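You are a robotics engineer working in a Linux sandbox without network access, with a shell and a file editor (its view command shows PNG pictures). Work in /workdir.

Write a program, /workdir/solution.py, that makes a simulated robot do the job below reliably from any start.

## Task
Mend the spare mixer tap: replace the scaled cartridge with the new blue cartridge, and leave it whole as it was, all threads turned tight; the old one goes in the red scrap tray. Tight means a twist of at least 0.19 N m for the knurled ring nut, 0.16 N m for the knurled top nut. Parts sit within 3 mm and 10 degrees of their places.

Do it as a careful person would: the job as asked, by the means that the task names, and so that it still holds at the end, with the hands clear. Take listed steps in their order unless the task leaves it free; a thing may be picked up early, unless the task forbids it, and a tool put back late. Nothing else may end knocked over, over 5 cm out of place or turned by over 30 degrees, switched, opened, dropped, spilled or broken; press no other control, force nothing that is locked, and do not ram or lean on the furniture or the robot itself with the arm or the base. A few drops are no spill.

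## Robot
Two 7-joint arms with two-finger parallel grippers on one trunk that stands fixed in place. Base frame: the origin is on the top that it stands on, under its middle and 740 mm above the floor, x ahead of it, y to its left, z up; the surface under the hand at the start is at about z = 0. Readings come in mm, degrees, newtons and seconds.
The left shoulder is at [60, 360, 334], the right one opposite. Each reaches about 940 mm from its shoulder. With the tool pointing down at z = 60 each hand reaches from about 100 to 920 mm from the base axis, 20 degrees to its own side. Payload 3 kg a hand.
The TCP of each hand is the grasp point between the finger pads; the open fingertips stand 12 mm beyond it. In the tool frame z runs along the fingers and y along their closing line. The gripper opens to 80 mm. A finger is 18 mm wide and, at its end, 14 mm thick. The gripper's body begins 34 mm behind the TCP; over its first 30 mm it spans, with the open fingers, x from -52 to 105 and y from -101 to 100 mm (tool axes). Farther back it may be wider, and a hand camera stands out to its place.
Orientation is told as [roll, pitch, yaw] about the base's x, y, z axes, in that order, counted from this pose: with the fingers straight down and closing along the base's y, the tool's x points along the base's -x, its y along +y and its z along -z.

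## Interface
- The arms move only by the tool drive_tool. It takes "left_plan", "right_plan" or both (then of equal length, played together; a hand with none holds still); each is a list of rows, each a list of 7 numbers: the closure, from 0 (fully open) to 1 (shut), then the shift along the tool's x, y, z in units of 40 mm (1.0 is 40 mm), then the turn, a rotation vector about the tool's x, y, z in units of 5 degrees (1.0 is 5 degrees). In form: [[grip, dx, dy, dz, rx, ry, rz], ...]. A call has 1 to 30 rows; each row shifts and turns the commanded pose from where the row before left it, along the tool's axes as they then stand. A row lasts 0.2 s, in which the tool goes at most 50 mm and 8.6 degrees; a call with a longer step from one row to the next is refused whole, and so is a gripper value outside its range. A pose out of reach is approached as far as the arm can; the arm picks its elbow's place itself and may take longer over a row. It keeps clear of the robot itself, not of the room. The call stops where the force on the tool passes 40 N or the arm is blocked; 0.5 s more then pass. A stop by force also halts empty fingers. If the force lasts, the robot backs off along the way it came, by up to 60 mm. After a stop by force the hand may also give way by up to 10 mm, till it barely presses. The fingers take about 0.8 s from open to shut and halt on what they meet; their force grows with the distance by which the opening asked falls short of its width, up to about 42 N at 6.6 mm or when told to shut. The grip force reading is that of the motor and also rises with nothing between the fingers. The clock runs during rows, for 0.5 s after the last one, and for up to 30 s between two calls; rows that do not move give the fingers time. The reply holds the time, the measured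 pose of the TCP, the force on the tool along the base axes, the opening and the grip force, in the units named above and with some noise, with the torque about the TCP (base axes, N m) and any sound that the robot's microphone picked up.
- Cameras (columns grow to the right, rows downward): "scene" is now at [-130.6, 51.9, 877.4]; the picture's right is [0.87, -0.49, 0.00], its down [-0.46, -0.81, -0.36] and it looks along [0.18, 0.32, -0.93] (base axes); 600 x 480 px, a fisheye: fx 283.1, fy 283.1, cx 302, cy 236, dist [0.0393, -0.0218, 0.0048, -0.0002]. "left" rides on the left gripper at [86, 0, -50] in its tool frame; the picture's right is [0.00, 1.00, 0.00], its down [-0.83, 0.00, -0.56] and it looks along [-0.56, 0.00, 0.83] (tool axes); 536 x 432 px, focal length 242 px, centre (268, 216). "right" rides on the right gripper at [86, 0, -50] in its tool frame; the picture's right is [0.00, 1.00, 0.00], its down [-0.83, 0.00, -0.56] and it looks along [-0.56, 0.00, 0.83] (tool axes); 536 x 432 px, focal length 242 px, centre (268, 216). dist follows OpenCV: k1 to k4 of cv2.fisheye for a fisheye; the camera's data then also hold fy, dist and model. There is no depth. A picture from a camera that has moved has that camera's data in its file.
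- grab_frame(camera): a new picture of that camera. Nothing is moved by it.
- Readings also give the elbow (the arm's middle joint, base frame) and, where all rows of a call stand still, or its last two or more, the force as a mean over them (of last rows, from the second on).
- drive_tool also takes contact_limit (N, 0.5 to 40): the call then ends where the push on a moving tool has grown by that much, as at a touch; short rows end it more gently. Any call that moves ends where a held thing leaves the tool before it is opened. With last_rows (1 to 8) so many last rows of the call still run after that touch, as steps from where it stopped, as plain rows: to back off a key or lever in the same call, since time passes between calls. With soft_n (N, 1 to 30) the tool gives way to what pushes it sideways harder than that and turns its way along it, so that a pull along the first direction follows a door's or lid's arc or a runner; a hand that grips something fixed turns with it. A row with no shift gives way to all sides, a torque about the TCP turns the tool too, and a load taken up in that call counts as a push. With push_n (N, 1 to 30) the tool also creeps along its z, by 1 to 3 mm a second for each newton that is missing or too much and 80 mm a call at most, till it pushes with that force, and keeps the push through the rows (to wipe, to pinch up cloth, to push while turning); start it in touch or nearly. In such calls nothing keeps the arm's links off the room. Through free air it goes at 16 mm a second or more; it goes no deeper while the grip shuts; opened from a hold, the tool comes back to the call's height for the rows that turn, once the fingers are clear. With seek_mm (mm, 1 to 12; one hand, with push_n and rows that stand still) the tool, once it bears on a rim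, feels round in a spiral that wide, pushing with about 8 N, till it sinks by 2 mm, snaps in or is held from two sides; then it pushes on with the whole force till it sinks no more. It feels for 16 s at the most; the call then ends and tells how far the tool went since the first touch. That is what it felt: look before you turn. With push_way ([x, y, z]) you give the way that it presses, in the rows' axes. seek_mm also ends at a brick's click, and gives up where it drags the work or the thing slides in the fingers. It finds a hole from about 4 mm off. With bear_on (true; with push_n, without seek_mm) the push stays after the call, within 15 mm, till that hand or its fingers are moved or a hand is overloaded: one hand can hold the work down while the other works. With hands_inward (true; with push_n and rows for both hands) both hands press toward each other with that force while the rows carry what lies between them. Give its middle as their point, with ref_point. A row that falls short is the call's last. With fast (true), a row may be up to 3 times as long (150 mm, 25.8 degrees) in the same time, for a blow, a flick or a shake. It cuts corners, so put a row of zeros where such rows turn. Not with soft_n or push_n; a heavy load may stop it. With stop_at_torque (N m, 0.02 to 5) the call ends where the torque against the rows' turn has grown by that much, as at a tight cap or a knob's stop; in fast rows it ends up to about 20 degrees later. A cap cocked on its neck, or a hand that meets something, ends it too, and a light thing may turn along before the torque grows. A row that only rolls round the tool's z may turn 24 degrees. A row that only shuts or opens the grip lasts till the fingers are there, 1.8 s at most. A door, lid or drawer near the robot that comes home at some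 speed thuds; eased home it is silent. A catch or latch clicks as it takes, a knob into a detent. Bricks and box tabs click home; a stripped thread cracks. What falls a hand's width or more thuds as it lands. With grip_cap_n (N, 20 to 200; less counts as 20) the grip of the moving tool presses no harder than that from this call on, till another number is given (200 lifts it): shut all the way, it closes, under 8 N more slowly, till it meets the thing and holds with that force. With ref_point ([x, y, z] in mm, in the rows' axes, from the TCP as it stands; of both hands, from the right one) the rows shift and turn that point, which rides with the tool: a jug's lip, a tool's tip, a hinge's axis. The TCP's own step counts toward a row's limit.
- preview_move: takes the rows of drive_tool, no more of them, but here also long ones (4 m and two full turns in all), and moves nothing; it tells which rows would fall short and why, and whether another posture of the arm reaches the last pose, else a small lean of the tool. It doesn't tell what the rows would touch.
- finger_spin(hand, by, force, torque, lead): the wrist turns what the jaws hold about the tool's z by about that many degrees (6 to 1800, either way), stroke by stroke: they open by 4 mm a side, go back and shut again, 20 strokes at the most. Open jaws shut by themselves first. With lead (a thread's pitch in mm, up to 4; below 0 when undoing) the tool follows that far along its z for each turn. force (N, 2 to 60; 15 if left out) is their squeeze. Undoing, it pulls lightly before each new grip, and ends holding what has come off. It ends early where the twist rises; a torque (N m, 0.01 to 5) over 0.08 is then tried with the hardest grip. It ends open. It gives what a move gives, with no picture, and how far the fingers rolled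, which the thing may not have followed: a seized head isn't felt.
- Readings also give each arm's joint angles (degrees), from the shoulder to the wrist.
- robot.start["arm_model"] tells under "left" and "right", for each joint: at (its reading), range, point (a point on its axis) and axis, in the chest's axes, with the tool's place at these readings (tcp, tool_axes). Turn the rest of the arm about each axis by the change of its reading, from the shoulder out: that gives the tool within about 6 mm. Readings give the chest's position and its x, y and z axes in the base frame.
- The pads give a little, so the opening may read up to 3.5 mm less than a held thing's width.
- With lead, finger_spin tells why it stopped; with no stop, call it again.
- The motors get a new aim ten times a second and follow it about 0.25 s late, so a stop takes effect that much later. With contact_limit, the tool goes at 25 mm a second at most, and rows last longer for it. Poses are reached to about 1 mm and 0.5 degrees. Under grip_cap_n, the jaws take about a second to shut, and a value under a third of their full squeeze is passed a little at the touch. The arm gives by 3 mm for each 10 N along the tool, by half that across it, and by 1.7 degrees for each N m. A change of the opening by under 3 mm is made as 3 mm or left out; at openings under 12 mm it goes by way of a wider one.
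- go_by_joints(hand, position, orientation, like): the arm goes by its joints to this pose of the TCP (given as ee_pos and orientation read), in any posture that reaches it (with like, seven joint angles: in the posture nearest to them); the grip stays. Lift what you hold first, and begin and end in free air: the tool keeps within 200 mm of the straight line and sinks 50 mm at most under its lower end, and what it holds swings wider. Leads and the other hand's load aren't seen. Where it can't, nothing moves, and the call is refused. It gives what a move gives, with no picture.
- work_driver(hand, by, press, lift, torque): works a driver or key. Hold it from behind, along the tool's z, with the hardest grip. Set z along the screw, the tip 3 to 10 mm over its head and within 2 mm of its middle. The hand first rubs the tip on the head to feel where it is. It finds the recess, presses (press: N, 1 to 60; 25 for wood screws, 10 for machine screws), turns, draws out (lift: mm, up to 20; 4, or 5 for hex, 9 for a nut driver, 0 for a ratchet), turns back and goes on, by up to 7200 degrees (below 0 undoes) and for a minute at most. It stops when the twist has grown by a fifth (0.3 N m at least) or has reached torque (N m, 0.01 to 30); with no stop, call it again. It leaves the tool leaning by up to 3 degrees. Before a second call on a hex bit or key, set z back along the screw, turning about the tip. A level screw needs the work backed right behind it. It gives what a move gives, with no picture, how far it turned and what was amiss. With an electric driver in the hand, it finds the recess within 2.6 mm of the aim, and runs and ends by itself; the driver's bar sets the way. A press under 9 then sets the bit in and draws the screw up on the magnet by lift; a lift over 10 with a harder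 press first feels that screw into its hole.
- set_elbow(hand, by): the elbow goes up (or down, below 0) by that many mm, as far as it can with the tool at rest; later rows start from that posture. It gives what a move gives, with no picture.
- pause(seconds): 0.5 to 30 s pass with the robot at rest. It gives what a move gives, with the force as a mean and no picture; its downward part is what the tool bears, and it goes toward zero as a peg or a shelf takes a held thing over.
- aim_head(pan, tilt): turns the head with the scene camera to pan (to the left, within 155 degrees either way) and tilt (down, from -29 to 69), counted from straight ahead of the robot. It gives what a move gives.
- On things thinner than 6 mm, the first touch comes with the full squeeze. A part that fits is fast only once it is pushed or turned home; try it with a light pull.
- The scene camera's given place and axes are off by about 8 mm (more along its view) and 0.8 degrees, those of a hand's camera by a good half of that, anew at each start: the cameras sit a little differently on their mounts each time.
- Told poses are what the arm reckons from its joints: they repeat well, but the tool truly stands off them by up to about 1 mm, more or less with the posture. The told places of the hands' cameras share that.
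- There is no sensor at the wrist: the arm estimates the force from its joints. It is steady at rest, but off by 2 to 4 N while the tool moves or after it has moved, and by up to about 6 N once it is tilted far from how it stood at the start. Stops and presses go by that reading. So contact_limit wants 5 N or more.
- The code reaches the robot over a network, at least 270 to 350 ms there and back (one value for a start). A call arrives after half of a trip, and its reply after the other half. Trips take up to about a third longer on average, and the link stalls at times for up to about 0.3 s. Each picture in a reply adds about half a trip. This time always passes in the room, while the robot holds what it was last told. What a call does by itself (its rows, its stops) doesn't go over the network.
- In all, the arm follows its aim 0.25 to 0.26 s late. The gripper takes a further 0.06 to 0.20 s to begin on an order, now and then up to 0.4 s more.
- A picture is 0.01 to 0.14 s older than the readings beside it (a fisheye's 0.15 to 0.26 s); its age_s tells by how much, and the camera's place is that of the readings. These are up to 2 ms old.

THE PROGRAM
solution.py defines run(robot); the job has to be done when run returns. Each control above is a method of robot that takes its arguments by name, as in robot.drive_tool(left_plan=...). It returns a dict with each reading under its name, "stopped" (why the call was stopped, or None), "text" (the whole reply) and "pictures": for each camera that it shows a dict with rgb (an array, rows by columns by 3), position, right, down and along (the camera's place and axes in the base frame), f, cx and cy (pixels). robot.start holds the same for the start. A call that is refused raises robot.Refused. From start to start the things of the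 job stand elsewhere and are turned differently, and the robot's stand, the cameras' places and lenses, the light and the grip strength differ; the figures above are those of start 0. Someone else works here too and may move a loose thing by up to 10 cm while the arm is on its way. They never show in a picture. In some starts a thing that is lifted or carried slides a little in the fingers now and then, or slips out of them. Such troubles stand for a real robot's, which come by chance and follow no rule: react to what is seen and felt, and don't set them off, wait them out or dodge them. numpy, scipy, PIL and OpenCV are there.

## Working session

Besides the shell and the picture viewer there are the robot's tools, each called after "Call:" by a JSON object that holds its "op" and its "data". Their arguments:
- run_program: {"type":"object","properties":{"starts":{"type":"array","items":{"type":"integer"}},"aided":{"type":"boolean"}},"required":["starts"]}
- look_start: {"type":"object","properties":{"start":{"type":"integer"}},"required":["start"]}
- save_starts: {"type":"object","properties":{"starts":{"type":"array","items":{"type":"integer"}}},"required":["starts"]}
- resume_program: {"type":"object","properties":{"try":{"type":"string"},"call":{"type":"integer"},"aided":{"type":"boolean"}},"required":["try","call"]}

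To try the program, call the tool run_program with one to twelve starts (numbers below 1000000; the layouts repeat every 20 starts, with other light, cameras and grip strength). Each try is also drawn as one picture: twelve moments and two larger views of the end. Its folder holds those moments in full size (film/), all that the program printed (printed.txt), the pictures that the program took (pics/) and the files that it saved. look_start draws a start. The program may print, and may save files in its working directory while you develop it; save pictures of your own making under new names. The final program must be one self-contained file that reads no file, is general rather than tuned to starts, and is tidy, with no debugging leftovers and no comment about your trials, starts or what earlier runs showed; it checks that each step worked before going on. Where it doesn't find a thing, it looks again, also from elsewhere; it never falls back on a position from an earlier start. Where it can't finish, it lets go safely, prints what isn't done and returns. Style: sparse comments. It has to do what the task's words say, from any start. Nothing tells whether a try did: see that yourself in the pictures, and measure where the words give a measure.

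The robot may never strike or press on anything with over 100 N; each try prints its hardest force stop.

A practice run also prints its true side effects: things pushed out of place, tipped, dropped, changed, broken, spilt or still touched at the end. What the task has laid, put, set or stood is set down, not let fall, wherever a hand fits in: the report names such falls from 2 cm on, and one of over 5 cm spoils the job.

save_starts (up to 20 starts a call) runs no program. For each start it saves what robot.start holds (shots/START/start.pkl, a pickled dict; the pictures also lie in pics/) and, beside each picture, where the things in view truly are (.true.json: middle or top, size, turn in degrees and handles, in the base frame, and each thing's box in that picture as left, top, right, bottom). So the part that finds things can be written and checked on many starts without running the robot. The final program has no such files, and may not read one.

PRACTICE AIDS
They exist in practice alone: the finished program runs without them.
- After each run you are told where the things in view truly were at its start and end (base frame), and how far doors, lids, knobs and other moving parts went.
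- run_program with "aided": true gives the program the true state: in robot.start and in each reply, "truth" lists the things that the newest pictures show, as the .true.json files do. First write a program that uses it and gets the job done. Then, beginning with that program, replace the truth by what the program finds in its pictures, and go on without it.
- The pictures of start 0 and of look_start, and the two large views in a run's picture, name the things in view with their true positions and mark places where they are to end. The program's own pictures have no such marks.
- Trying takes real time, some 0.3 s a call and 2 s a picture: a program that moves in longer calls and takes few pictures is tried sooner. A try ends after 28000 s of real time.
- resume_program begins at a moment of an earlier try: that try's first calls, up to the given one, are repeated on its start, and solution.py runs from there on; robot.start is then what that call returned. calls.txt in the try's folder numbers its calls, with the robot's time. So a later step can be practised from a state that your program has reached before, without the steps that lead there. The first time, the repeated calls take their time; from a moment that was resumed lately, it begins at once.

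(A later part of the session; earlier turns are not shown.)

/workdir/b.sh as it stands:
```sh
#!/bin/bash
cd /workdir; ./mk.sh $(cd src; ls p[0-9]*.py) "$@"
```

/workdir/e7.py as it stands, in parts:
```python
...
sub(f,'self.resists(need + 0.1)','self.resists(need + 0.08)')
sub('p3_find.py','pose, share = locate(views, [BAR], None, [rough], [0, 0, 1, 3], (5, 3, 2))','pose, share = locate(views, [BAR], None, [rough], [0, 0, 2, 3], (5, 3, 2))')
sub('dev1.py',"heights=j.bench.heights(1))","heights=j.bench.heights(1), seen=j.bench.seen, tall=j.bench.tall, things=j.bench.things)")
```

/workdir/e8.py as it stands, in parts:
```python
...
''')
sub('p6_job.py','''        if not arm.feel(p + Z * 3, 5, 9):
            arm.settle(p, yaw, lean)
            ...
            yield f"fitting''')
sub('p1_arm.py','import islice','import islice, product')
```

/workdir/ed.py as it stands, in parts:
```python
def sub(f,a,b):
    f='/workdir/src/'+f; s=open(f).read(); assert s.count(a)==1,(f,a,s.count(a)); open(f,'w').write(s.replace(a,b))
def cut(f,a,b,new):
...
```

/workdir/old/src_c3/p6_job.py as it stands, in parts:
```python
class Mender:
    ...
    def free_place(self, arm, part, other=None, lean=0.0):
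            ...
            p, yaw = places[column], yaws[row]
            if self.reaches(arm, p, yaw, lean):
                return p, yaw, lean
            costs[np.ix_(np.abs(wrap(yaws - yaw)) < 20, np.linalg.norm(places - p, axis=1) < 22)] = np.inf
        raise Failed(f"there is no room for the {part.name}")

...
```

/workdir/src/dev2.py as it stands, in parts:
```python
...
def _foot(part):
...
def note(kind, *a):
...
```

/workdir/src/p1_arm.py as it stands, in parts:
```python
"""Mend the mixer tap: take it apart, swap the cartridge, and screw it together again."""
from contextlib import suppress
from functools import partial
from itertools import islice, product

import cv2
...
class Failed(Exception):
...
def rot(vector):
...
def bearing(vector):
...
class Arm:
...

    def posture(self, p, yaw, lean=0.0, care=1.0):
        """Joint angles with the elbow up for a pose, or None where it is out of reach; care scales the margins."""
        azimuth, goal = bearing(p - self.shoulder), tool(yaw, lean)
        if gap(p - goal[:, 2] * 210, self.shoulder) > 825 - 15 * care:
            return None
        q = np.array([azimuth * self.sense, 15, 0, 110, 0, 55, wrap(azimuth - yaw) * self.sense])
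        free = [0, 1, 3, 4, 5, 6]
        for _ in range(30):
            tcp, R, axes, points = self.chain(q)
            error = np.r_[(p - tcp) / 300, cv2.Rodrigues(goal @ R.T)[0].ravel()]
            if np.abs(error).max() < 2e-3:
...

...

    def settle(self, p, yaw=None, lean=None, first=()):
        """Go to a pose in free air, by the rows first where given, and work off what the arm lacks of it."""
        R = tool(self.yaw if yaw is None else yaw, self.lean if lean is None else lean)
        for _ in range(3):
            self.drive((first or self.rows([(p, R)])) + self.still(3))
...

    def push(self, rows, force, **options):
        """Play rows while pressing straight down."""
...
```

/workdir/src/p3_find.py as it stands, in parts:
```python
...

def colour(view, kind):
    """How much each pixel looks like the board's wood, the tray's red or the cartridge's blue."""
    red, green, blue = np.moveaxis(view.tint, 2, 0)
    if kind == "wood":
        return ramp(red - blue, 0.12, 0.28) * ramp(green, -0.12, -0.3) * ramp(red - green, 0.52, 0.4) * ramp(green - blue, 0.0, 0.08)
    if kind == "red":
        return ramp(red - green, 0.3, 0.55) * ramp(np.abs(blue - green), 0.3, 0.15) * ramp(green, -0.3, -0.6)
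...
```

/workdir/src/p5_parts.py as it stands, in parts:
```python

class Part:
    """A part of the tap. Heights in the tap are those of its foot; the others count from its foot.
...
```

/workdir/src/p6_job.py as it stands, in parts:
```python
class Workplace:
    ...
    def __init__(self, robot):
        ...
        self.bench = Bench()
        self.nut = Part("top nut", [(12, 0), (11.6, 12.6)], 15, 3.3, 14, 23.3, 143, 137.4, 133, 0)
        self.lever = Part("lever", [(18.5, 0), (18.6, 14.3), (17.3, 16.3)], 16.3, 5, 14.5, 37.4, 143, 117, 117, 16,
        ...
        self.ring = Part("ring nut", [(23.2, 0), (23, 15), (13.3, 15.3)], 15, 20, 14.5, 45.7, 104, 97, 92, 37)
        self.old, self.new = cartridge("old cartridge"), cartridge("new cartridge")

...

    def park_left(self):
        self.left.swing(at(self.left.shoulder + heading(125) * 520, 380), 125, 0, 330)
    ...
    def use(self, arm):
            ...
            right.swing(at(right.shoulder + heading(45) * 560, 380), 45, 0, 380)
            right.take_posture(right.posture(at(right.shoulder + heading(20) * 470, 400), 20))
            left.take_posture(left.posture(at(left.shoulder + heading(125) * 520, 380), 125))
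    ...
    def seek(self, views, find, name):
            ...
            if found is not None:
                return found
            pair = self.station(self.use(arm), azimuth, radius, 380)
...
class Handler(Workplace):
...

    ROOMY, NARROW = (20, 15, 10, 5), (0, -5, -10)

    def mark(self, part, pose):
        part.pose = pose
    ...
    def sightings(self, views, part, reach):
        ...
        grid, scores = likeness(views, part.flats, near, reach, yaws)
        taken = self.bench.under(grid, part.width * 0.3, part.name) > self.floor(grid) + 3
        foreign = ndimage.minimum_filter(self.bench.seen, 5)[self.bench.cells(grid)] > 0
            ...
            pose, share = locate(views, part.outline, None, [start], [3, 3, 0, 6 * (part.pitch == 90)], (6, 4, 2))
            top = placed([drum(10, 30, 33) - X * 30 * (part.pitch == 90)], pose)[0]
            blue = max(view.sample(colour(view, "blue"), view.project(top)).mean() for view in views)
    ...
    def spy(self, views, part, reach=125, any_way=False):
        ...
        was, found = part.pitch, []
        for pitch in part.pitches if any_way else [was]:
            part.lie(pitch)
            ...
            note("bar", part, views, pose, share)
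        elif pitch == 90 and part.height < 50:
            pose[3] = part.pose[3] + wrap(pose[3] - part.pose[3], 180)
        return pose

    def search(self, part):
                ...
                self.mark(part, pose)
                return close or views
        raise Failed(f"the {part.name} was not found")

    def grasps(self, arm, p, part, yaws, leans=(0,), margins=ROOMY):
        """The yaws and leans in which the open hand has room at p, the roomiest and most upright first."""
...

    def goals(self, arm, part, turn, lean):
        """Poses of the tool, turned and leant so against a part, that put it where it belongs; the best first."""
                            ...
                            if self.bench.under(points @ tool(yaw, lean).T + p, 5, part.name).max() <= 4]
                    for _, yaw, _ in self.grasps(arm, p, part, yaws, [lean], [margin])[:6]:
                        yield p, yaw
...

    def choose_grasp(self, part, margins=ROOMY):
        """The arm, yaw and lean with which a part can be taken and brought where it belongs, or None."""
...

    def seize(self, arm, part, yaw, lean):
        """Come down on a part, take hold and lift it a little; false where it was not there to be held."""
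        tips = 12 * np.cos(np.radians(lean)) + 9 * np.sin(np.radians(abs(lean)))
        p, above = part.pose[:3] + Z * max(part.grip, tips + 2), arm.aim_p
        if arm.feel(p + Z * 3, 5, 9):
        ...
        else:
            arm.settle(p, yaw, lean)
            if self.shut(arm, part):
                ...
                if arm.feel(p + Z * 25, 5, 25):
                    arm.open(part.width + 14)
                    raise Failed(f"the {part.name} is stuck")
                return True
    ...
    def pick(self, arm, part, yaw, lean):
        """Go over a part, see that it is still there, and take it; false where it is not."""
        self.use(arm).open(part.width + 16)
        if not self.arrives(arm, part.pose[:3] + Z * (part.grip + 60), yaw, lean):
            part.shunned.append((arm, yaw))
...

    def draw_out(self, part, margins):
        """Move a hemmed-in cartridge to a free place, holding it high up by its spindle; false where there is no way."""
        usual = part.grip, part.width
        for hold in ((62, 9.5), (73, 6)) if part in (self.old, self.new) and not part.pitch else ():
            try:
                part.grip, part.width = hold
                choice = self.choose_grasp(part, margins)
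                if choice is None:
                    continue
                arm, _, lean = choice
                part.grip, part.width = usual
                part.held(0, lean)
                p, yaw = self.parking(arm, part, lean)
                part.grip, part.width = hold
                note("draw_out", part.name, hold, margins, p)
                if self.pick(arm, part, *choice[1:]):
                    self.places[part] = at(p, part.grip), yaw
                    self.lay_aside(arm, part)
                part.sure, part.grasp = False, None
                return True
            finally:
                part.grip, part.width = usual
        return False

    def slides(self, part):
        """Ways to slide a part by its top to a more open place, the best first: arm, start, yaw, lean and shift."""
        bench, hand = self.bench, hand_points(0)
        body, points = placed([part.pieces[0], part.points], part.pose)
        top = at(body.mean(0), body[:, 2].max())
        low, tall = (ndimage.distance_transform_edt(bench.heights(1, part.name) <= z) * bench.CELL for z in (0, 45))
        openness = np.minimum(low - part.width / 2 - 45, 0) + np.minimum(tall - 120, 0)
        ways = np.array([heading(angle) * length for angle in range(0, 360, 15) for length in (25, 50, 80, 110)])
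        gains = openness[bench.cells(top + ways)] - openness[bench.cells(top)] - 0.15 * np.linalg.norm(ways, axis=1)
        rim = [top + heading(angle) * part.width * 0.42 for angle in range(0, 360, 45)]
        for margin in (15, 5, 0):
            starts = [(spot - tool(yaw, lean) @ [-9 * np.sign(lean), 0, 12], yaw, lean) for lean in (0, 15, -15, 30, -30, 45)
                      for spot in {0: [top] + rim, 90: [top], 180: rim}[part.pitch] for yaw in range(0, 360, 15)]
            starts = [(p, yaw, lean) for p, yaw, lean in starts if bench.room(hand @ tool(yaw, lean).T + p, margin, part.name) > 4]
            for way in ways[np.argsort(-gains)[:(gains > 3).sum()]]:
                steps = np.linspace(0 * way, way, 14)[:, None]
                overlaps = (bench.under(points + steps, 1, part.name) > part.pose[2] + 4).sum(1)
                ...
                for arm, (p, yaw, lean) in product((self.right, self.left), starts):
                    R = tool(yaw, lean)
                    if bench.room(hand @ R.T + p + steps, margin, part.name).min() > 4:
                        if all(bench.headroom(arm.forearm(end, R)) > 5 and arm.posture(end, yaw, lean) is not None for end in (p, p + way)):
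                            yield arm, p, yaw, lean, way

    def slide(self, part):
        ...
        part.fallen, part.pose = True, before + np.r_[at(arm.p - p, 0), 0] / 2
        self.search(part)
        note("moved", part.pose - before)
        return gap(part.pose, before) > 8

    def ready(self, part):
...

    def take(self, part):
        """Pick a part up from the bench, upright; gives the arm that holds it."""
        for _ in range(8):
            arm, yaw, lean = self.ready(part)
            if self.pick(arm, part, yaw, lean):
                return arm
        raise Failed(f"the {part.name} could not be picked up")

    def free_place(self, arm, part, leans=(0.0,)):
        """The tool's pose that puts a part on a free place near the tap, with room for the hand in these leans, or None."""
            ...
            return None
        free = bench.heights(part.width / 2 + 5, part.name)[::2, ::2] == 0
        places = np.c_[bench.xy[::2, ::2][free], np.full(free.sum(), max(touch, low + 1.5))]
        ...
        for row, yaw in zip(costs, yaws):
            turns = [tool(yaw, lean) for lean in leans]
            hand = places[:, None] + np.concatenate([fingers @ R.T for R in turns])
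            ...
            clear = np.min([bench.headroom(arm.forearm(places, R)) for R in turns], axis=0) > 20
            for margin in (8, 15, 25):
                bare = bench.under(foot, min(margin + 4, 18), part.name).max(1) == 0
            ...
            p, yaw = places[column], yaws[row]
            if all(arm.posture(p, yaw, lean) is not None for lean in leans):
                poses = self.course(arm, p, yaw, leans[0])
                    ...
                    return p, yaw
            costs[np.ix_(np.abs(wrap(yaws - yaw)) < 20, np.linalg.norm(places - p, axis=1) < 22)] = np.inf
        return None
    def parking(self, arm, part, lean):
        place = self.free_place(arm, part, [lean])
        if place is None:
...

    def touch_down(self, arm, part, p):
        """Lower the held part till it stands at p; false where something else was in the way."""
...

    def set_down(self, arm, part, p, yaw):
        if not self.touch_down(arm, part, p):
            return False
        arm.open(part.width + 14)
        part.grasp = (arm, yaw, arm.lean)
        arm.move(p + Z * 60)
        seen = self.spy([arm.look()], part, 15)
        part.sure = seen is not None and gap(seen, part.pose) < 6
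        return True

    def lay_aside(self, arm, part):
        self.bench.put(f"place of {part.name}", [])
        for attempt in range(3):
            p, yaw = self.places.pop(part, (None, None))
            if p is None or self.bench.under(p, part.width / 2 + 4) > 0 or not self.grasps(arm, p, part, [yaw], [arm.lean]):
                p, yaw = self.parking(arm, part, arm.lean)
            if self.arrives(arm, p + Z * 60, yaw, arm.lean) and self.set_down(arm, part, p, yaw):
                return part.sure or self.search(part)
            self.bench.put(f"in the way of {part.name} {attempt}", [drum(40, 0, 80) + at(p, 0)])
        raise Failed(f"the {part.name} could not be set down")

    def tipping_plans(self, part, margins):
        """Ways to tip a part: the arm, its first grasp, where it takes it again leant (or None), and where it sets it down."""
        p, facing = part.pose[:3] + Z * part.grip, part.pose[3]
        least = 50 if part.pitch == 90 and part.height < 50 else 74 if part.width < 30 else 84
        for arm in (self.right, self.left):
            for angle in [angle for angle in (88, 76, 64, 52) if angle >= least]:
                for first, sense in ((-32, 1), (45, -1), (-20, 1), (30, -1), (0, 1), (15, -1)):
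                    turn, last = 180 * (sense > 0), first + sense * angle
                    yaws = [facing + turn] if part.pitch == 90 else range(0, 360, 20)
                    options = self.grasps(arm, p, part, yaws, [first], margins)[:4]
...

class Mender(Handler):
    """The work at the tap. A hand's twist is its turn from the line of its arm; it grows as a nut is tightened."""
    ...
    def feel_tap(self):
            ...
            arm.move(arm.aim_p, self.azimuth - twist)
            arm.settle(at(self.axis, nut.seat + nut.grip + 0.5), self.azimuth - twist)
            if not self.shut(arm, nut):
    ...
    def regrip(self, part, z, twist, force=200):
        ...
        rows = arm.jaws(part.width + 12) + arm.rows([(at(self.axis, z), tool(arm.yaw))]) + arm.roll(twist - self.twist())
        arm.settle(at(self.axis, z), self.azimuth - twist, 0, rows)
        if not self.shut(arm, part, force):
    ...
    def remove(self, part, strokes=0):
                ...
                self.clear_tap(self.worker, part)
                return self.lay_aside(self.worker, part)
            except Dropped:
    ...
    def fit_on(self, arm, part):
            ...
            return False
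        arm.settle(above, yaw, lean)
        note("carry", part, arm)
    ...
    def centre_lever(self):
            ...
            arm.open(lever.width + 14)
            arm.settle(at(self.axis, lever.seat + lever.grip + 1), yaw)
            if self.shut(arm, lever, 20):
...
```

```bash
cd /workdir
cat > e9.py <<'E'
from ed import *
# ---------------- arm
sub('p1_arm.py','''from contextlib import suppress
from functools import partial
from itertools import islice, product
''','''from collections import namedtuple
from contextlib import suppress
from functools import partial
from itertools import islice, product
''')
cut('p1_arm.py','    def posture(self, p, yaw','        free = [0, 1, 3','''    def posture(self, p, yaw, lean=0.0, care=1.0):
        """Joint angles with the elbow up for a pose, or None where it is out of reach; care scales the margins."""
        azimuth, goal = bearing(p - self.shoulder), tool(yaw, lean)
        if gap(p - goal[:, 2] * 210, self.shoulder) > 825 - 15 * care:
            return None
        return self.solve(p, goal, azimuth, wrap(azimuth - yaw), care)

    def solve(self, p, goal, azimuth, twist, care):
        q = np.array([azimuth * self.sense, 15, 0, 110, 0, 55, twist * self.sense])
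''')
cut('p1_arm.py','    def settle(self, p, yaw','        for _ in range(3):','''    def settle(self, p, R, first=()):
        """Go to a pose in free air, by the rows first where given, and work off what the arm lacks of it."""
''')
sub('p1_arm.py','''    def push(self, rows, force''','''    def thrust(self, way, step=45.0, **options):
        """Go so far along the fingers; false where the robot stopped on the way."""
        return self.drive(self.rows([(self.aim_p + self.aim_R[:, 2] * way, self.aim_R)], step), **options)

    def push(self, rows, force''')
for a,b in (("arm.settle(p, yaw, lean)","arm.settle(p, tool(yaw, lean))"),
 ("arm.settle(at(self.axis, nut.seat + nut.grip + 0.5), self.azimuth - twist)","arm.settle(at(self.axis, nut.seat + nut.grip + 0.5), tool(self.azimuth - twist))"),
 ("arm.settle(at(self.axis, z), self.azimuth - twist, 0, rows)","arm.settle(at(self.axis, z), tool(self.azimuth - twist), rows)"),
 ("arm.settle(above, yaw, lean)","arm.settle(above, tool(yaw, lean))"),
 ("arm.settle(at(self.axis, lever.seat + lever.grip + 1), yaw)","arm.settle(at(self.axis, lever.seat + lever.grip + 1), tool(yaw))")):
    sub('p6_job.py',a,b)
# ---------------- parts
s=open('src/p3_find.py').read(); i=s.index('class Part:')
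open('src/p3_find.py','w').write(s[:i]+'''def dotted(views, pose):
    """Whether the lever shows the red dot and the blue one that its top bears."""
    patch = np.mgrid[26:37, 1:9, 10:11].reshape(3, -1).T
    red, blue = placed([patch * [1, -1, 1], patch], pose)
    warmth = [[view.sample(view.tint, view.project(dot)) @ [1, 0, -1] for dot in (red, blue)] for view in views]
    return max(warm.max() - cold.min() for warm, cold in warmth) > 0.6


CARTRIDGE = [drum(17.3, 0, 33), drum(12.5, 33, 46)]
CARTRIDGE_TOP = [drum(17.3, 33, 33), drum(12.5, 33, 46)]
ROUND, NEAR = tuple(np.arange(0, 180, 7.5)), tuple(np.arange(-37.5, 38, 7.5))

# A way to hold a part: how high and how wide, how far from its middle, and at which turns of the hand against it.
# In a skewed hold the jaws turn the part square as they shut.
Hold = namedtuple("Hold", "grip width shift turns skewed", defaults=(0, ROUND, False))


class Part:
    """A part of the tap. Heights in the tap are those of its foot; the others count from its foot.

    rims: the circles (radius, height) that show on it; hollow: the radius of the opening in its foot;
    holds: for each way that it may lie, its usual hold and the spare ones; entry: where it starts to go onto the tap;
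    rest: where it then comes to lie; seat: where it is home; probe: the opening with which the fingertips feel its top."""

    def __init__(self, name, rims, height, hollow, holds, entry, rest, seat, probe, extra=()):
        self.name, self.height, self.holds = name, height, holds
        self.entry, self.rest, self.seat, self.probe = entry, rest, seat, probe
        self.form = rims, hollow, list(extra)
        self.pose = self.grasp = self.pitch = None
        self.sure = self.fallen = self.hidden = False
        self.lie(0)
        self.held(0, 0)
        self.hang, self.raised, self.shunned = self.grip, 0.0, []

    @property
    def grip(self):
        return self.hold.grip

    @property
    def width(self):
        return self.hold.width

    @property
    def usual(self):
        return self.holds[self.pitch][0]

    def lie(self, pitch):
        """Take the shape that it has upright (0), on its side (90) or upside down (180)."""
        if pitch == self.pitch:
            return
        rims, hollow, extra = self.form
        radius, shoulder = rims[0][0], rims[1][1]
        self.pitch, self.hold = pitch, self.holds[pitch][0]
        self.axes, self.foot = {0: (np.eye(3), np.zeros(3)), 90: (rot(Y * 90), Z * radius - X * shoulder / 2),
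                                180: (rot(X * 180), Z * self.height)}[pitch]

        def laid(pieces):
            return [piece @ self.axes.T + self.foot for piece in pieces]

        self.pieces = laid([drum(radius, 0, rims[-1][1]), drum(7, 0, self.height)] + extra)
        self.points = np.concatenate([np.linspace(piece.mean(0), piece, 4).reshape(-1, 3) for piece in self.pieces])[::3]
        if pitch == 90:
            self.flats = self.outline = laid(CARTRIDGE + [drum(4.8, 46, 61)])
        else:
            rims = [rims[1], rims[0], (hollow, 0)] + rims[2:] if pitch else rims
            self.flats = laid([drum(r, z, z) for r, z in rims])
            self.outline = laid([drum(radius, 0, shoulder)]) + self.flats[1:]

    def spot(self, yaw, facing=0.0):
        """The way from its origin to the TCP of a hand that takes it at this yaw."""
        return heading(yaw if self.hold.turns is ROUND else facing) * self.hold.shift + Z * self.grip

    def gape(self, yaw):
        """How wide the fingers open to come down on it at this yaw."""
        skew = np.radians(abs(wrap(yaw - self.pose[3], 180))) if self.hold.skewed and self.pose is not None else 0
        return min(self.width / np.cos(skew) + 18 * np.tan(skew) + 16, 80)

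    def held(self, turn, lean):
        """Take it as held by a hand that came turned and leant so against it."""
        turn -= wrap(turn, 180) * self.hold.skewed
        self.turn = tool(turn, lean).T
        self.offset = self.turn @ -self.spot(turn)

    def carried(self, points=None):
        """Its points, or others that go with it, in the axes of the tool that holds it."""
        return (self.points if points is None else points) @ self.turn.T + self.offset


def round_holds(grip, width):
    return {pitch: [Hold(z, width, shift) for shift in (0, 6, -6)] for pitch, z in ((0, grip), (180, max(grip, 17)))}


BAR_HOLDS = [Hold(14, 20, shift, NEAR, True) for shift in (45, 70)]
LEVER_HOLDS = {0: [Hold(14.5, 37.4, 0, NEAR)] + BAR_HOLDS, 180: [Hold(14, 20.4, 45, (0,))] + BAR_HOLDS}
CARTRIDGE_HOLDS = {0: [Hold(49, 24.8), Hold(62, 9.5), Hold(73, 6)],
                   90: [Hold(17.3, 34.6, 0, (0,)), Hold(17.3, 34.6, -8, (0,)), Hold(35.5, 46, 6.5, (90,)), Hold(17.3, 34.6, 0, NEAR, True)]}


def cartridge(name):
    return Part(name, [(17.3, 0), (17.3, 33), (12.5, 46)], 72, 0, CARTRIDGE_HOLDS, 101, 71, 71, 0)
''')
cut('p3_find.py','def colour(view, kind):','    if kind == "wood"','''def colour(view, kind):
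    """How much each pixel looks like the board's wood, the tray's red, brass or the cartridge's blue."""
    red, green, blue = np.moveaxis(view.tint, 2, 0)
    if kind == "brass":
        return ramp(red - blue, 0.6, 0.9) * ramp(green - blue, 0.3, 0.5)
''')
cut('p6_job.py','        self.nut = Part(','        self.old, self.new =','''        self.nut = Part("top nut", [(12, 0), (11.6, 12.6)], 15, 3.3, round_holds(14, 23.3), 143, 137.4, 133, 0)
        self.lever = Part("lever", [(18.5, 0), (18.6, 14.3), (17.3, 16.3)], 16.3, 5, LEVER_HOLDS, 143, 117, 117, 16, [np.r_[BAR, BAR - Z * 6]])
        self.dome = Part("dome", [(25.7, 0), (25, 20.3), (13.8, 27)], 27, 24, round_holds(22, 50.5), 107, 90.3, 89, 30)
        self.ring = Part("ring nut", [(23.2, 0), (23, 15), (13.3, 15.3)], 15, 20, round_holds(14.5, 45.7), 104, 97, 92, 37)
''')
# ---------------- finding
sub('p6_job.py','part.width * 0.3, part.name','part.usual.width * 0.3, part.name')
cut('p6_job.py','            top = placed([drum(10, 30, 33)','        return found','''            body, spindle = placed([piece @ part.axes.T + part.foot for piece in (drum(10, 20, 30), drum(2, 52, 68))], pose)
            blue, brass = (max(view.sample(colour(view, kind), view.project(points)).mean() for view in views)
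                           for kind, points in (("blue", body), ("brass", spindle)))
            if (blue > 0.3) == (part is self.new):
                found.append((share + score[i, j] + 0.3 * ramp(brass, 0.1, 0.5) * (part in (self.old, self.new)), pose, part.pitch))
''')
sub('p6_job.py','for pitch in part.pitches if any_way else [was]:','for pitch in part.holds if any_way else [was]:')
sub('p6_job.py','''        elif pitch == 90 and part.height < 50:
            pose[3] = part.pose[3] + wrap(pose[3] - part.pose[3], 180)
''','''            if any_way:
                part.lie(0 if dotted(views, pose) else 180)
''')
# ---------------- grasps
cut('p6_job.py','    def grasps(self','    def goals(self','''    def grasps(self, arm, part, spots, leans=(0,), margins=ROOMY):
        """The yaws and leans in which the open hand has room, of spots (place, yaw); the roomiest and most upright first."""
        options = []
        for p, yaw in spots:
            if any(other is arm and abs(wrap(yaw - tried)) < 25 for other, tried in part.shunned):
                continue
            points, azimuth = hand_points(part.gape(yaw)), bearing(p - arm.shoulder)
            for lean in leans:
                hand = points @ tool(yaw, lean).T + p
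                margin = next((m for m in margins if self.bench.room(hand, m, part.name) > (5 if m > 0 else 1)), None)
                if margin is None or self.bench.headroom(arm.forearm(p, tool(yaw, lean))) <= 5:
                    continue
                if arm.posture(p, yaw, lean) is not None and arm.posture(p + Z * 60, yaw, lean, 0.5) is not None:
                    skew = abs(wrap(yaw - part.pose[3], 180)) if part.hold.skewed and part.pose is not None else 0
                    options.append((margin - 0.5 * abs(lean) - 0.3 * skew - 0.02 * abs(wrap(yaw - azimuth)), yaw, lean))
        return sorted(options, reverse=True)

''')
sub('p6_job.py','self.grasps(arm, p, part, yaws, [lean], [margin])[:6]','self.grasps(arm, part, product([p], yaws), [lean], [margin])[:6]')
cut('p6_job.py','    def choose_grasp(self','    def seize(self','''    def serves(self, arm, part, turn, lean):
        """Whether a grasp will do for what comes next."""
        part.held(turn, lean)
        if part.hold is not part.usual:
            return True
        if part.pitch and part is not self.old:
            return self.meeting(arm, part) is not None
        return next(self.goals(arm, part, turn, lean), None) is not None

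    def choose_grasp(self, part, margins=ROOMY):
        """The arm, yaw and lean with which a part can be taken and brought on, or None."""
        origin, facing = part.pose[:3], part.pose[3]
        spots = [(origin + part.spot(yaw, facing), yaw) for yaw in facing + np.add.outer([0, 180], part.hold.turns).ravel()]
        for arm in (self.right, self.left):
            options = self.grasps(arm, part, spots, (0, 15, -15, 30, -30, 42, -42), margins)
            if part is self.new and not part.pitch:
                keyed = lambda yaw, lean: arm.posture(at(self.axis, 120), self.spout + 90 + yaw - facing, lean) is not None
                options = sorted(((worth + 7 * keyed(yaw, lean), yaw, lean) for worth, yaw, lean in options), reverse=True)
            if part.grasp and part.grasp[0] is arm and part.hold is part.usual:
                _, yaw, lean = part.grasp
                options = self.grasps(arm, part, [(origin + part.spot(yaw, facing), yaw)], [lean], (5, 0)) + options
            serving = {}
            for _, yaw, lean in options[:80]:
                key = (lean, 0 if part.hold.turns is ROUND else yaw)
                if key not in serving:
                    serving[key] = self.serves(arm, part, yaw - facing, lean)
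                if serving[key] and self.reaches(self.use(arm), origin + part.spot(yaw, facing), yaw, lean):
                    return arm, yaw, lean
        return None

    def shut(self, arm, part, force=200):
        before = arm.opening
        arm.drive(arm.jaws(0), grip_cap_n=force)
        return part.width - 2.5 < arm.opening < (before - 8 if part.hold.skewed else part.width + 2.5)

    def hold(self, arm, part, pose):
        """Note that the arm holds the part that stood in this pose."""
        if part.hold.skewed:
            facing = pose[3] + wrap(arm.yaw - pose[3], 180)
            pose = np.r_[at(arm.p - part.spot(arm.yaw, facing), pose[2]), facing]
        part.offset, part.turn = arm.R.T @ (pose[:3] - arm.p) * [1, 0, 1], arm.R.T @ rot(Z * pose[3])
        arm.load, part.hang, part.raised, part.shunned = part, arm.p[2] - pose[2], 0.0, []
        part.sure = part.fallen = part.hidden = False
        self.mark(part, None)
        note("hold", part, arm)

''')
sub('p6_job.py','p, above = part.pose[:3] + Z * max(part.grip, tips + 2), arm.aim_p','p, above = part.pose[:3] + part.spot(yaw, part.pose[3]) + Z * max(tips + 2 - part.grip, 0), arm.aim_p')
sub('p6_job.py','''                    arm.open(part.width + 14)
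                    raise Failed(f"the {part.name} is stuck")''','''                    arm.open(arm.opening + 14)
                    raise Failed(f"the {part.name} is stuck")''')
sub('p6_job.py','''        self.use(arm).open(part.width + 16)
        if not self.arrives(arm, part.pose[:3] + Z * (part.grip + 60), yaw, lean):''','''        self.use(arm).open(part.gape(yaw))
        if not self.arrives(arm, part.pose[:3] + part.spot(yaw, part.pose[3]) + Z * 60, yaw, lean):''')
cut('p6_job.py','    def draw_out(self','    def take(self','''    def draw_out(self, part, margins):
        """Move a hemmed-in part to a free place by one of its spare holds; false where there is no way."""
        try:
            for part.hold in part.holds[part.pitch][1:]:
                choice = self.choose_grasp(part, margins)
                if choice:
                    arm, yaw, lean = choice
                    part.held(yaw - part.pose[3], lean)
                    place = self.free_place(arm, part, lean)
                    note("draw_out", part.name, str((part.hold[:3], margins, choice[1:], place)))
                    if place:
                        if self.pick(arm, part, yaw, lean):
                            self.lay_aside(arm, part, place)
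                        part.sure, part.grasp = False, None
                        return True
            return False
        finally:
            if not self.worker.load:
                part.hold = part.usual

    def meeting(self, giver, part):
        """How the other hand can take a part, held as it fell, from its top side, or None.

        Gives that hand's turn and lean against the part, its pose in the giver's axes, and the postures they start from."""
        taker, hold = self.arms[giver is self.left], part.holds[0][0]
        upright = part.turn @ part.axes
        spot = part.carried(part.foot + part.axes @ Z * (hold.grip + 1.5))
        square = bearing(upright.T @ Y) - 90 * (part.hold.turns is not ROUND)
        giving, taking = hand_points(part.width + 16), hand_points(hold.width + 16)
        for lean, turn, tilt in product((0, 15, -15, 30, -30, 42, -42), (square, square + 180), (30, 55, 5)):
            R = upright @ tool(turn, lean)
            points = np.concatenate([taking @ R.T + spot - R[:, 2] * way for way in (0, 20, 40)])
            apart = np.linalg.norm(points[:, None] - giving, axis=2)
            apart[np.ix_(np.tile(taking[:, 2] > -30, 3), giving[:, 2] > -30)] = np.inf
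            if apart.min() < 18:
                continue
            across = unit(Z - R[:, 2])
            between = unit(np.cross(np.cross(across, Z + R[:, 2] + X * 0.01), across))
            way, down = unit(taker.shoulder - giver.shoulder), rot(Y * -tilt) @ -Z
            frame = np.array([way, down, np.cross(way, down)]).T @ [across, between, np.cross(across, between)]
            postures = [arm.solve(self.MEETING - axes[:, 2] * back, axes, -30 * np.sign(arm.shoulder[1]), 0, 0.6)
                        for back in (110, 0) for arm, axes in ((giver, frame), (taker, frame @ R))]
            if all(q is not None for q in postures):
                return turn, lean, spot, R, postures[:2]
        return None

    def turn_over(self, giver, part):
        """Stand up a part that is held as it fell, by passing it to the other hand."""
        plan = self.meeting(giver, part)
        if plan is None:
            return self.lay_aside(giver, part)
        turn, lean, spot, R, postures = plan
        taker, hold = self.arms[giver is self.left], part.holds[0][0]
        leans, reached = {giver: giver.lean, taker: lean}, []
        note("plan", part.name, part.pitch, giver.side, giver.lean, turn, lean, postures[0], postures[1])
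        self.use(self.left).swing(self.waiting(self.left), -25, 0, 380)
        taker.open(hold.width + 16)
        with suppress(Dropped):
            for arm, q in zip(leans, postures):
                arm.take_posture(q)
                reached.append((arm, arm.aim_p))
            giver.settle(giver.aim_p + giver.aim_R[:, 2] * 110, giver.aim_R)
            p, R = giver.p + giver.R @ spot, giver.R @ R
            taker.settle(p - R[:, 2] * 50, R)
            if taker.thrust(50, 5, contact_limit=9):
                taker.settle(p, R)
                taker.drive(taker.jaws(0), grip_cap_n=200)
                note("handover", taker.opening, giver.opening, taker.force, giver.force)
                if abs(taker.opening - hold.width) < 3:
                    giver.open(min(giver.opening + 16, 80))
                    part.lie(0)
                    part.held(turn, lean)
                    taker.load = part
                else:
                    taker.open(min(max(taker.opening, hold.width) + 16, 80))
        for arm, p in sorted(reached, key=lambda entry: bool(entry[0].load)):
            with suppress(Dropped):
                arm.follow([(p, arm.aim_R)])
        for arm in self.arms:
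            p = self.waiting(arm)
            postures = (arm.posture(p, bearing(p - arm.shoulder) + twist, leans[arm] * bool(arm.load), 0.25) for twist in (0, 90, -90, 180))
            arm.take_posture(next(q for q in postures if q is not None))
        for arm in self.arms:
            if arm.load:
                self.lay_aside(self.use(arm), part)
        part.sure, part.fallen = False, True

    def ready(self, part):
        """Find a part, stand it up and bring it into the open as far as needed; gives the arm, yaw and lean to take it with."""
        for _ in range(12):
            if not part.sure or part is self.nut:
                self.search(part)
            for margins in (self.ROOMY, self.NARROW):
                choice = self.choose_grasp(part, margins)
                note("choice", part.name, part.pitch, margins, str(choice and choice[1:]))
                if choice or self.draw_out(part, margins):
                    break
            else:
                break
            if choice and (part is self.old or not part.pitch):
                return choice
            if choice and self.pick(choice[0], part, *choice[1:]):
                self.turn_over(choice[0], part)
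        raise Failed(f"the {part.name} lies where it cannot be taken")

''')
cut('p6_job.py','    def free_place(self','        free = bench.heights','''    def free_place(self, arm, part, lean):
        """The tool's place and yaw that put a part on a free place near the tap, with room for its usual hold, or None."""
        bench, fingers, usual = self.bench, hand_points(part.width + 16), part.usual
        touch, low = (-(points @ tool(0, lean).T)[:, 2].min() for points in (part.carried(), fingers))
        if low > touch + 10:
            return None
        if part.hold is not usual:
            turn = bearing(part.turn[1]) - 90
            turn -= wrap(turn, 180) * (usual.turns is not ROUND)
            fingers = np.r_[fingers, part.carried(hand_points(usual.width + 16) @ tool(turn).T + [usual.shift, 0, usual.grip])]
''')
cut('p6_job.py','            turns = [tool(yaw, lean) for lean in leans]','            for margin in (8, 15, 25)','''            R = tool(yaw, lean)
            hand, foot = places[:, None] + fingers @ R.T, places[:, None] + part.carried() @ R.T
            clear = bench.headroom(arm.forearm(places, R)) > 20
''')
cut('p6_job.py','            if all(arm.posture(p, yaw, lean) is not None for lean in leans)','            costs[np.ix_','''            if self.reaches(arm, p, yaw, lean):
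                return p, yaw
''')
sub('p6_job.py','place = self.free_place(arm, part, [lean])','place = self.free_place(arm, part, lean)')
cut('p6_job.py','    def touch_down(self','class Mender(Handler)','''    def set_down(self, arm, part, p, yaw):
        """Lower the held part till it stands at p, and let go; false where something else was in the way."""
        above, slack = arm.aim_p, 25 if part.hold.skewed else 16 if part is self.lever else 10
        note("carry", part, arm)
        if arm.feel(p + Z * slack, 5, 9) or not arm.feel(p - Z * 7, 1.5):
            arm.move(above)
            return False
        note("down", part, arm, p)
        self.mark(part, np.r_[at(arm.p + arm.R @ part.offset, self.floor(p)), bearing(arm.R @ part.turn[:, 0])])
        arm.open(min(max(arm.opening + 8, part.width + 14), 80))
        part.grasp = (arm, yaw, arm.lean)
        arm.move(p + Z * 60)
        seen = self.spy([arm.look()], part, 15)
        part.sure = seen is not None and gap(seen, part.pose) < 6
        return True

    def lay_aside(self, arm, part, place=None):
        """Stand the held part on the bench: at the place given where that is still free, else at another."""
        self.bench.put(f"place of {part.name}", [])
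        for attempt in range(3):
            if attempt or not place or self.bench.under(place[0], part.width / 2 + 4) > 0 or not self.grasps(arm, part, [place], [arm.lean]):
                place = self.parking(arm, part, arm.lean)
            p, yaw = place
            if self.arrives(arm, p + Z * 60, yaw, arm.lean) and self.set_down(arm, part, p, yaw):
                return part.sure or self.search(part)
            self.bench.put(f"in the way of {part.name} {attempt}", [drum(40, 0, 80) + at(p, 0)])
        raise Failed(f"the {part.name} could not be set down")


''')
sub('p6_job.py','return self.lay_aside(self.worker, part)','return self.lay_aside(self.worker, part, self.places.pop(part, None))')
sub('p6_job.py','''    ROOMY, NARROW = (20, 15, 10, 5), (0, -5, -10)
''','''    ROOMY, NARROW = (20, 15, 10, 5), (0, -5, -10)
    MEETING = np.array([400.0, 0.0, 450.0])
''')
sub('p6_job.py','''    def park_left(self):''','''    def waiting(self, arm):
        """Where a hand waits, high over the bench, for the other one."""
        return at(arm.shoulder + (heading(20) * 470 if arm is self.right else heading(-25) * 380), 410)

    def park_left(self):''')
sub('p6_job.py','right.posture(at(right.shoulder + heading(20) * 470, 400), 20)','right.posture(self.waiting(right), 20)')
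sub('p6_job.py','''        self.search(part)
        return False

    def remove''','''        with suppress(Failed):
            self.search(part)
        return False

    def remove''')
E
python3 e9.py && ./b.sh dev1.py dev2.py; grep -n "\.hold\b" src/p6_job.py | head -40
```

```text
371:                self.hold(arm, part, part.pose)
713:                    return self.hold(arm, part, np.r_[arm.p - Z * part.grip, 0])Traceback (most recent call last):
  File "/workdir/e9.py", line 36, in <module>
    s=open('src/p3_find.py').read(); i=s.index('class Part:')
                                       ~~~~~~~^^^^^^^^^^^^^^^
ValueError: substring not found
```

```bash
cd /workdir; cp old/src_c8b/p*.py src/; head -5 src/p5_parts.py; tail -8 src/p3_find.py; python3 - <<'E'
s=open('e9.py').read()
s=s.replace("""s=open('src/p3_find.py').read(); i=s.index('class Part:')
open('src/p3_find.py','w').write(s[:i]+'''def dotted(views, pose):""","""open('src/p5_parts.py','w').write('''

def dotted(views, pose):""")
open('e9.py','w').write(s)
E
python3 e9.py && ./b.sh dev1.py dev2.py
```

```text
class Part:
    """A part of the tap. Heights in the tap are those of its foot; the others count from its foot.



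def bar_angle(views, pose, angles):
    """The bearing of the lever's bar, and its share of edges."""
    starts = [np.r_[pose[:3], angle] for angle in angles]
    rough = locate(views, [BAR], None, starts, [0, 0, 0, 2], (5,))[0]
    pose, share = locate(views, [BAR], None, [rough], [0, 0, 2, 3], (5, 3, 2))
    return pose[3], share
1923 ../solution.py
```

```bash
cd /workdir; cat > e10.py <<'E'
from ed import *
sub('p6_job.py','''                with suppress(Dropped):
                    self.ready(part)
''','''                try:
                    self.ready(part)
                except Failed:
                    if self.worker.load:
                        raise
''')
sub('p6_job.py','''                return close or views
        raise Failed(f"the {part.name} was not found")''','''                return close or views
        self.mark(part, None)
        part.pose = last
        raise Failed(f"the {part.name} was not found")''')
E
python3 e10.py; cat > t35.py <<'E'
from t33 import *
m=load(1); np.set_printoptions(precision=0,suppress=True,linewidth=200)
print(m.left.model['range'].T, m.right.model['range'].T, m.left.sense, m.right.sense)
def body(arm,q):
    p,R,_,J=arm.chain(q); return np.r_[hand_points(60)@R.T+p, np.linspace(J[3],J[4],6), np.linspace(J[4],J[5],3)]
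def wait(arm,lean):
    p=m.waiting(arm); return [(t,q) for t in (0,90,-90,180) for q in [arm.posture(p,bearing(p-arm.shoulder)+t,lean,0.25)] if q is not None]
for arm in m.arms: print(arm.side,[(l,[t for t,q in wait(arm,l)]) for l in (0,15,-15,30,-30,42,-42)])
for part,pitch in ((m.nut,180),(m.dome,180),(m.lever,180),(m.new,90)):
    part.lie(pitch)
    for giver in m.arms:
        taker=m.arms[giver is m.left]; out=[]
        for turn in ((0,180) if part in (m.lever,m.new) else (30,)):
            for lean in (0,15,-15,30,-30,42,-42):
                part.held(turn,lean); t=time.time(); pl=m.meeting(giver,part)
                if pl is None: out.append(f'{turn}/{lean}:NONE'); continue
                tu,le,spot,R,qs=pl; G=[body(giver,q) for q in np.linspace(wait(giver,0)[0][1],qs[0],12)]; T=[body(taker,q) for q in np.linspace(wait(taker,0)[0][1],qs[1],12)]
                d=lambda a,b:cKDTree(a).query(b)[0].min()
                c=min(min(d(g,T[0]) for g in G),min(d(G[-1],t_) for t_ in T),min(d(g,T[-1]) for g in G),min(d(G[0],t_) for t_ in T))
                out.append(f"{turn}/{lean}:l{le} phi{np.degrees(np.arccos(R[2,2].clip(-1,1))):.0f} c{c:.0f} z{min(x[:,2].min() for x in G+T):.0f} x{max(x[:,0].max() for x in G+T):.0f}")
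        print(part.name,giver.side,' | '.join(out))
E
python3 t35.py
```

```text
[[-164.  -99. -164.    6. -164.  -33. -209.]
 [ 164.   99.  164.  174.  164.  179.  119.]] [[-164.  -99. -164.    6. -164.  -33. -209.]
 [ 164.   99.  164.  174.  164.  179.  119.]] -1.0 1.0
left [(0, [0, 90, -90, 180]), (15, [0, 90, -90, 180]), (-15, [0, 90, -90, 180]), (30, [0, 90, -90, 180]), (-30, [0, 90, -90, 180]), (42, [0, 90, -90, 180]), (-42, [0, -90, 180])]
right [(0, [0, 90, -90, 180]), (15, [0, 90, -90, 180]), (-15, [0, 90, -90, 180]), (30, [0, 90, -90, 180]), (-30, [0, 90, -90, 180]), (42, [0, 90, -90, 180]), (-42, [0, 90, 180])]
top nut left 30/0:l0 phi180 c173 z332 x572 | 30/15:l0 phi165 c172 z356 x572 | 30/-15:l0 phi165 c160 z350 x572 | 30/30:l0 phi150 c160 z382 x572 | 30/-30:l0 phi150 c144 z369 x572 | 30/42:NONE | 30/-42:NONE
top nut right 30/0:l0 phi180 c173 z331 x572 | 30/15:l0 phi165 c173 z353 x572 | 30/-15:l0 phi165 c171 z353 x572 | 30/30:l0 phi150 c164 z378 x572 | 30/-30:l0 phi150 c159 z378 x572 | 30/42:NONE | 30/-42:NONE
dome left 30/0:l0 phi180 c173 z332 x572 | 30/15:l0 phi165 c172 z356 x572 | 30/-15:l0 phi165 c160 z350 x572 | 30/30:l0 phi150 c160 z382 x572 | 30/-30:l0 phi150 c144 z369 x572 | 30/42:NONE | 30/-42:NONE
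dome right 30/0:l0 phi180 c173 z331 x572 | 30/15:l0 phi165 c173 z353 x572 | 30/-15:l0 phi165 c171 z353 x572 | 30/30:l0 phi150 c164 z378 x572 | 30/-30:l0 phi150 c159 z378 x572 | 30/42:NONE | 30/-42:NONE
lever left 0/0:l0 phi180 c173 z334 x572 | 0/15:l0 phi165 c167 z358 x572 | 0/-15:l0 phi165 c167 z360 x572 | 0/30:l0 phi150 c157 z382 x572 | 0/-30:l0 phi150 c158 z380 x572 | 0/42:l0 phi138 c146 z390 x572 | 0/-42:NONE | 180/0:l0 phi180 c173 z334 x572 | 180/15:l0 phi165 c167 z358 x572 | 180/-15:l0 phi165 c167 z360 x572 | 180/30:l0 phi150 c157 z382 x572 | 180/-30:l0 phi150 c158 z380 x572 | 180/42:NONE | 180/-42:l0 phi138 c147 z389 x572
lever right 0/0:l0 phi180 c170 z335 x572 | 0/15:l0 phi165 c167 z360 x572 | 0/-15:l0 phi165 c167 z358 x572 | 0/30:l0 phi150 c158 z380 x572 | 0/-30:l0 phi150 c157 z382 x572 | 0/42:l0 phi138 c147 z389 x572 | 0/-42:NONE | 180/0:l0 phi180 c170 z335 x572 | 180/15:l0 phi165 c167 z360 x572 | 180/-15:l0 phi165 c167 z358 x572 | 180/30:l0 phi150 c158 z380 x572 | 180/-30:l0 phi150 c157 z382 x572 | 180/42:NONE | 180/-42:l0 phi138 c146 z390 x572
new cartridge left 0/0:l0 phi90 c100 z398 x572 | 0/15:NONE | 0/-15:l0 phi105 c111 z398 x572 | 0/30:NONE | 0/-30:l0 phi120 c126 z397 x572 | 0/42:NONE | 0/-42:l0 phi132 c139 z393 x572 | 180/0:l-30 phi120 c127 z396 x572 | 180/15:l15 phi120 c126 z396 x572 | 180/-15:NONE | 180/30:l0 phi120 c127 z396 x572 | 180/-30:NONE | 180/42:l0 phi132 c141 z392 x572 | 180/-42:NONE
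new cartridge right 0/0:l0 phi90 c95 z398 x572 | 0/15:NONE | 0/-15:l0 phi105 c110 z398 x572 | 0/30:NONE | 0/-30:l0 phi120 c127 z396 x572 | 0/42:NONE | 0/-42:l0 phi132 c141 z392 x572 | 180/0:l-30 phi120 c126 z397 x572 | 180/15:l15 phi120 c126 z396 x572 | 180/-15:NONE | 180/30:l0 phi120 c126 z397 x572 | 180/-30:NONE | 180/42:l0 phi132 c139 z393 x572 | 180/-42:NONE
```

```bash
cd /workdir; sed -i 's/if apart.min() < 18:/if apart.min() < 13:/' src/p6_job.py; python3 t35.py | cut -c1-900 | grep -o "^[a-z ]* \(left\|right\)\|[0-9/-]*:NONE" | tr '\n' ' '; cat > src/x11.py <<'E'


def _try(self, part, fn):
    try:
        fn(); note("OK", part.name, str(_foot(part)))
    except Failed as e:
        note("FAIL", part.name, str(e), str(part.pose), str(_foot(part)))
        if self.worker.load: self.worker.open(80)
        self.worker.move(at(self.worker.aim_p, 200))
        return False
    return True
def _steps(self):
    def topple():
        new = self.new; arm = self.take(new); p, yaw = self.parking(arm, new, 0)
        self.go(arm, p + Z * 60, yaw, 0); arm.move(p + Z * 60, yaw, 38); arm.feel(p - Z * 5, 3, 7); arm.open(60); arm.move(p + Z * 90)
        new.pose, new.fallen, new.sure = np.r_[at(p, 0), 0], True, False
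        self.ready(new)
    def flip(part):
        part.lie(180); part.sure = True; part.grasp = None
        arm, yaw, lean = self.choose_grasp(part)
        if self.pick(arm, part, yaw, lean): self.turn_over(arm, part)
        self.ready(part)
    def job():
        self.survey(); self.share_out(); self.feel_tap()
        _try(self, self.new, topple)
        k = int(abs(self.tap[0]) * 1000) % 2
        for part, strokes in ((self.nut, 5), (self.lever, 0), (self.dome, 0), (self.ring, 4))[:2 + 2 * k]:
            self.remove(part, strokes)
        for part in ((self.nut, self.lever), (self.dome, self.ring))[k]:
            _try(self, part, lambda: flip(part))
    yield "test", job
Mender.steps = _steps
E
./b.sh dev1.py dev2.py x11.py
```

```text
top nut left top nut right dome left dome right lever left lever right new cartridge left 0/30:NONE 0/42:NONE 180/-15:NONE 180/-30:NONE 180/-42:NONE new cartridge right 0/30:NONE 0/42:NONE 180/-15:NONE 180/-30:NONE 180/-42:NONE 1960 ../solution.py
```

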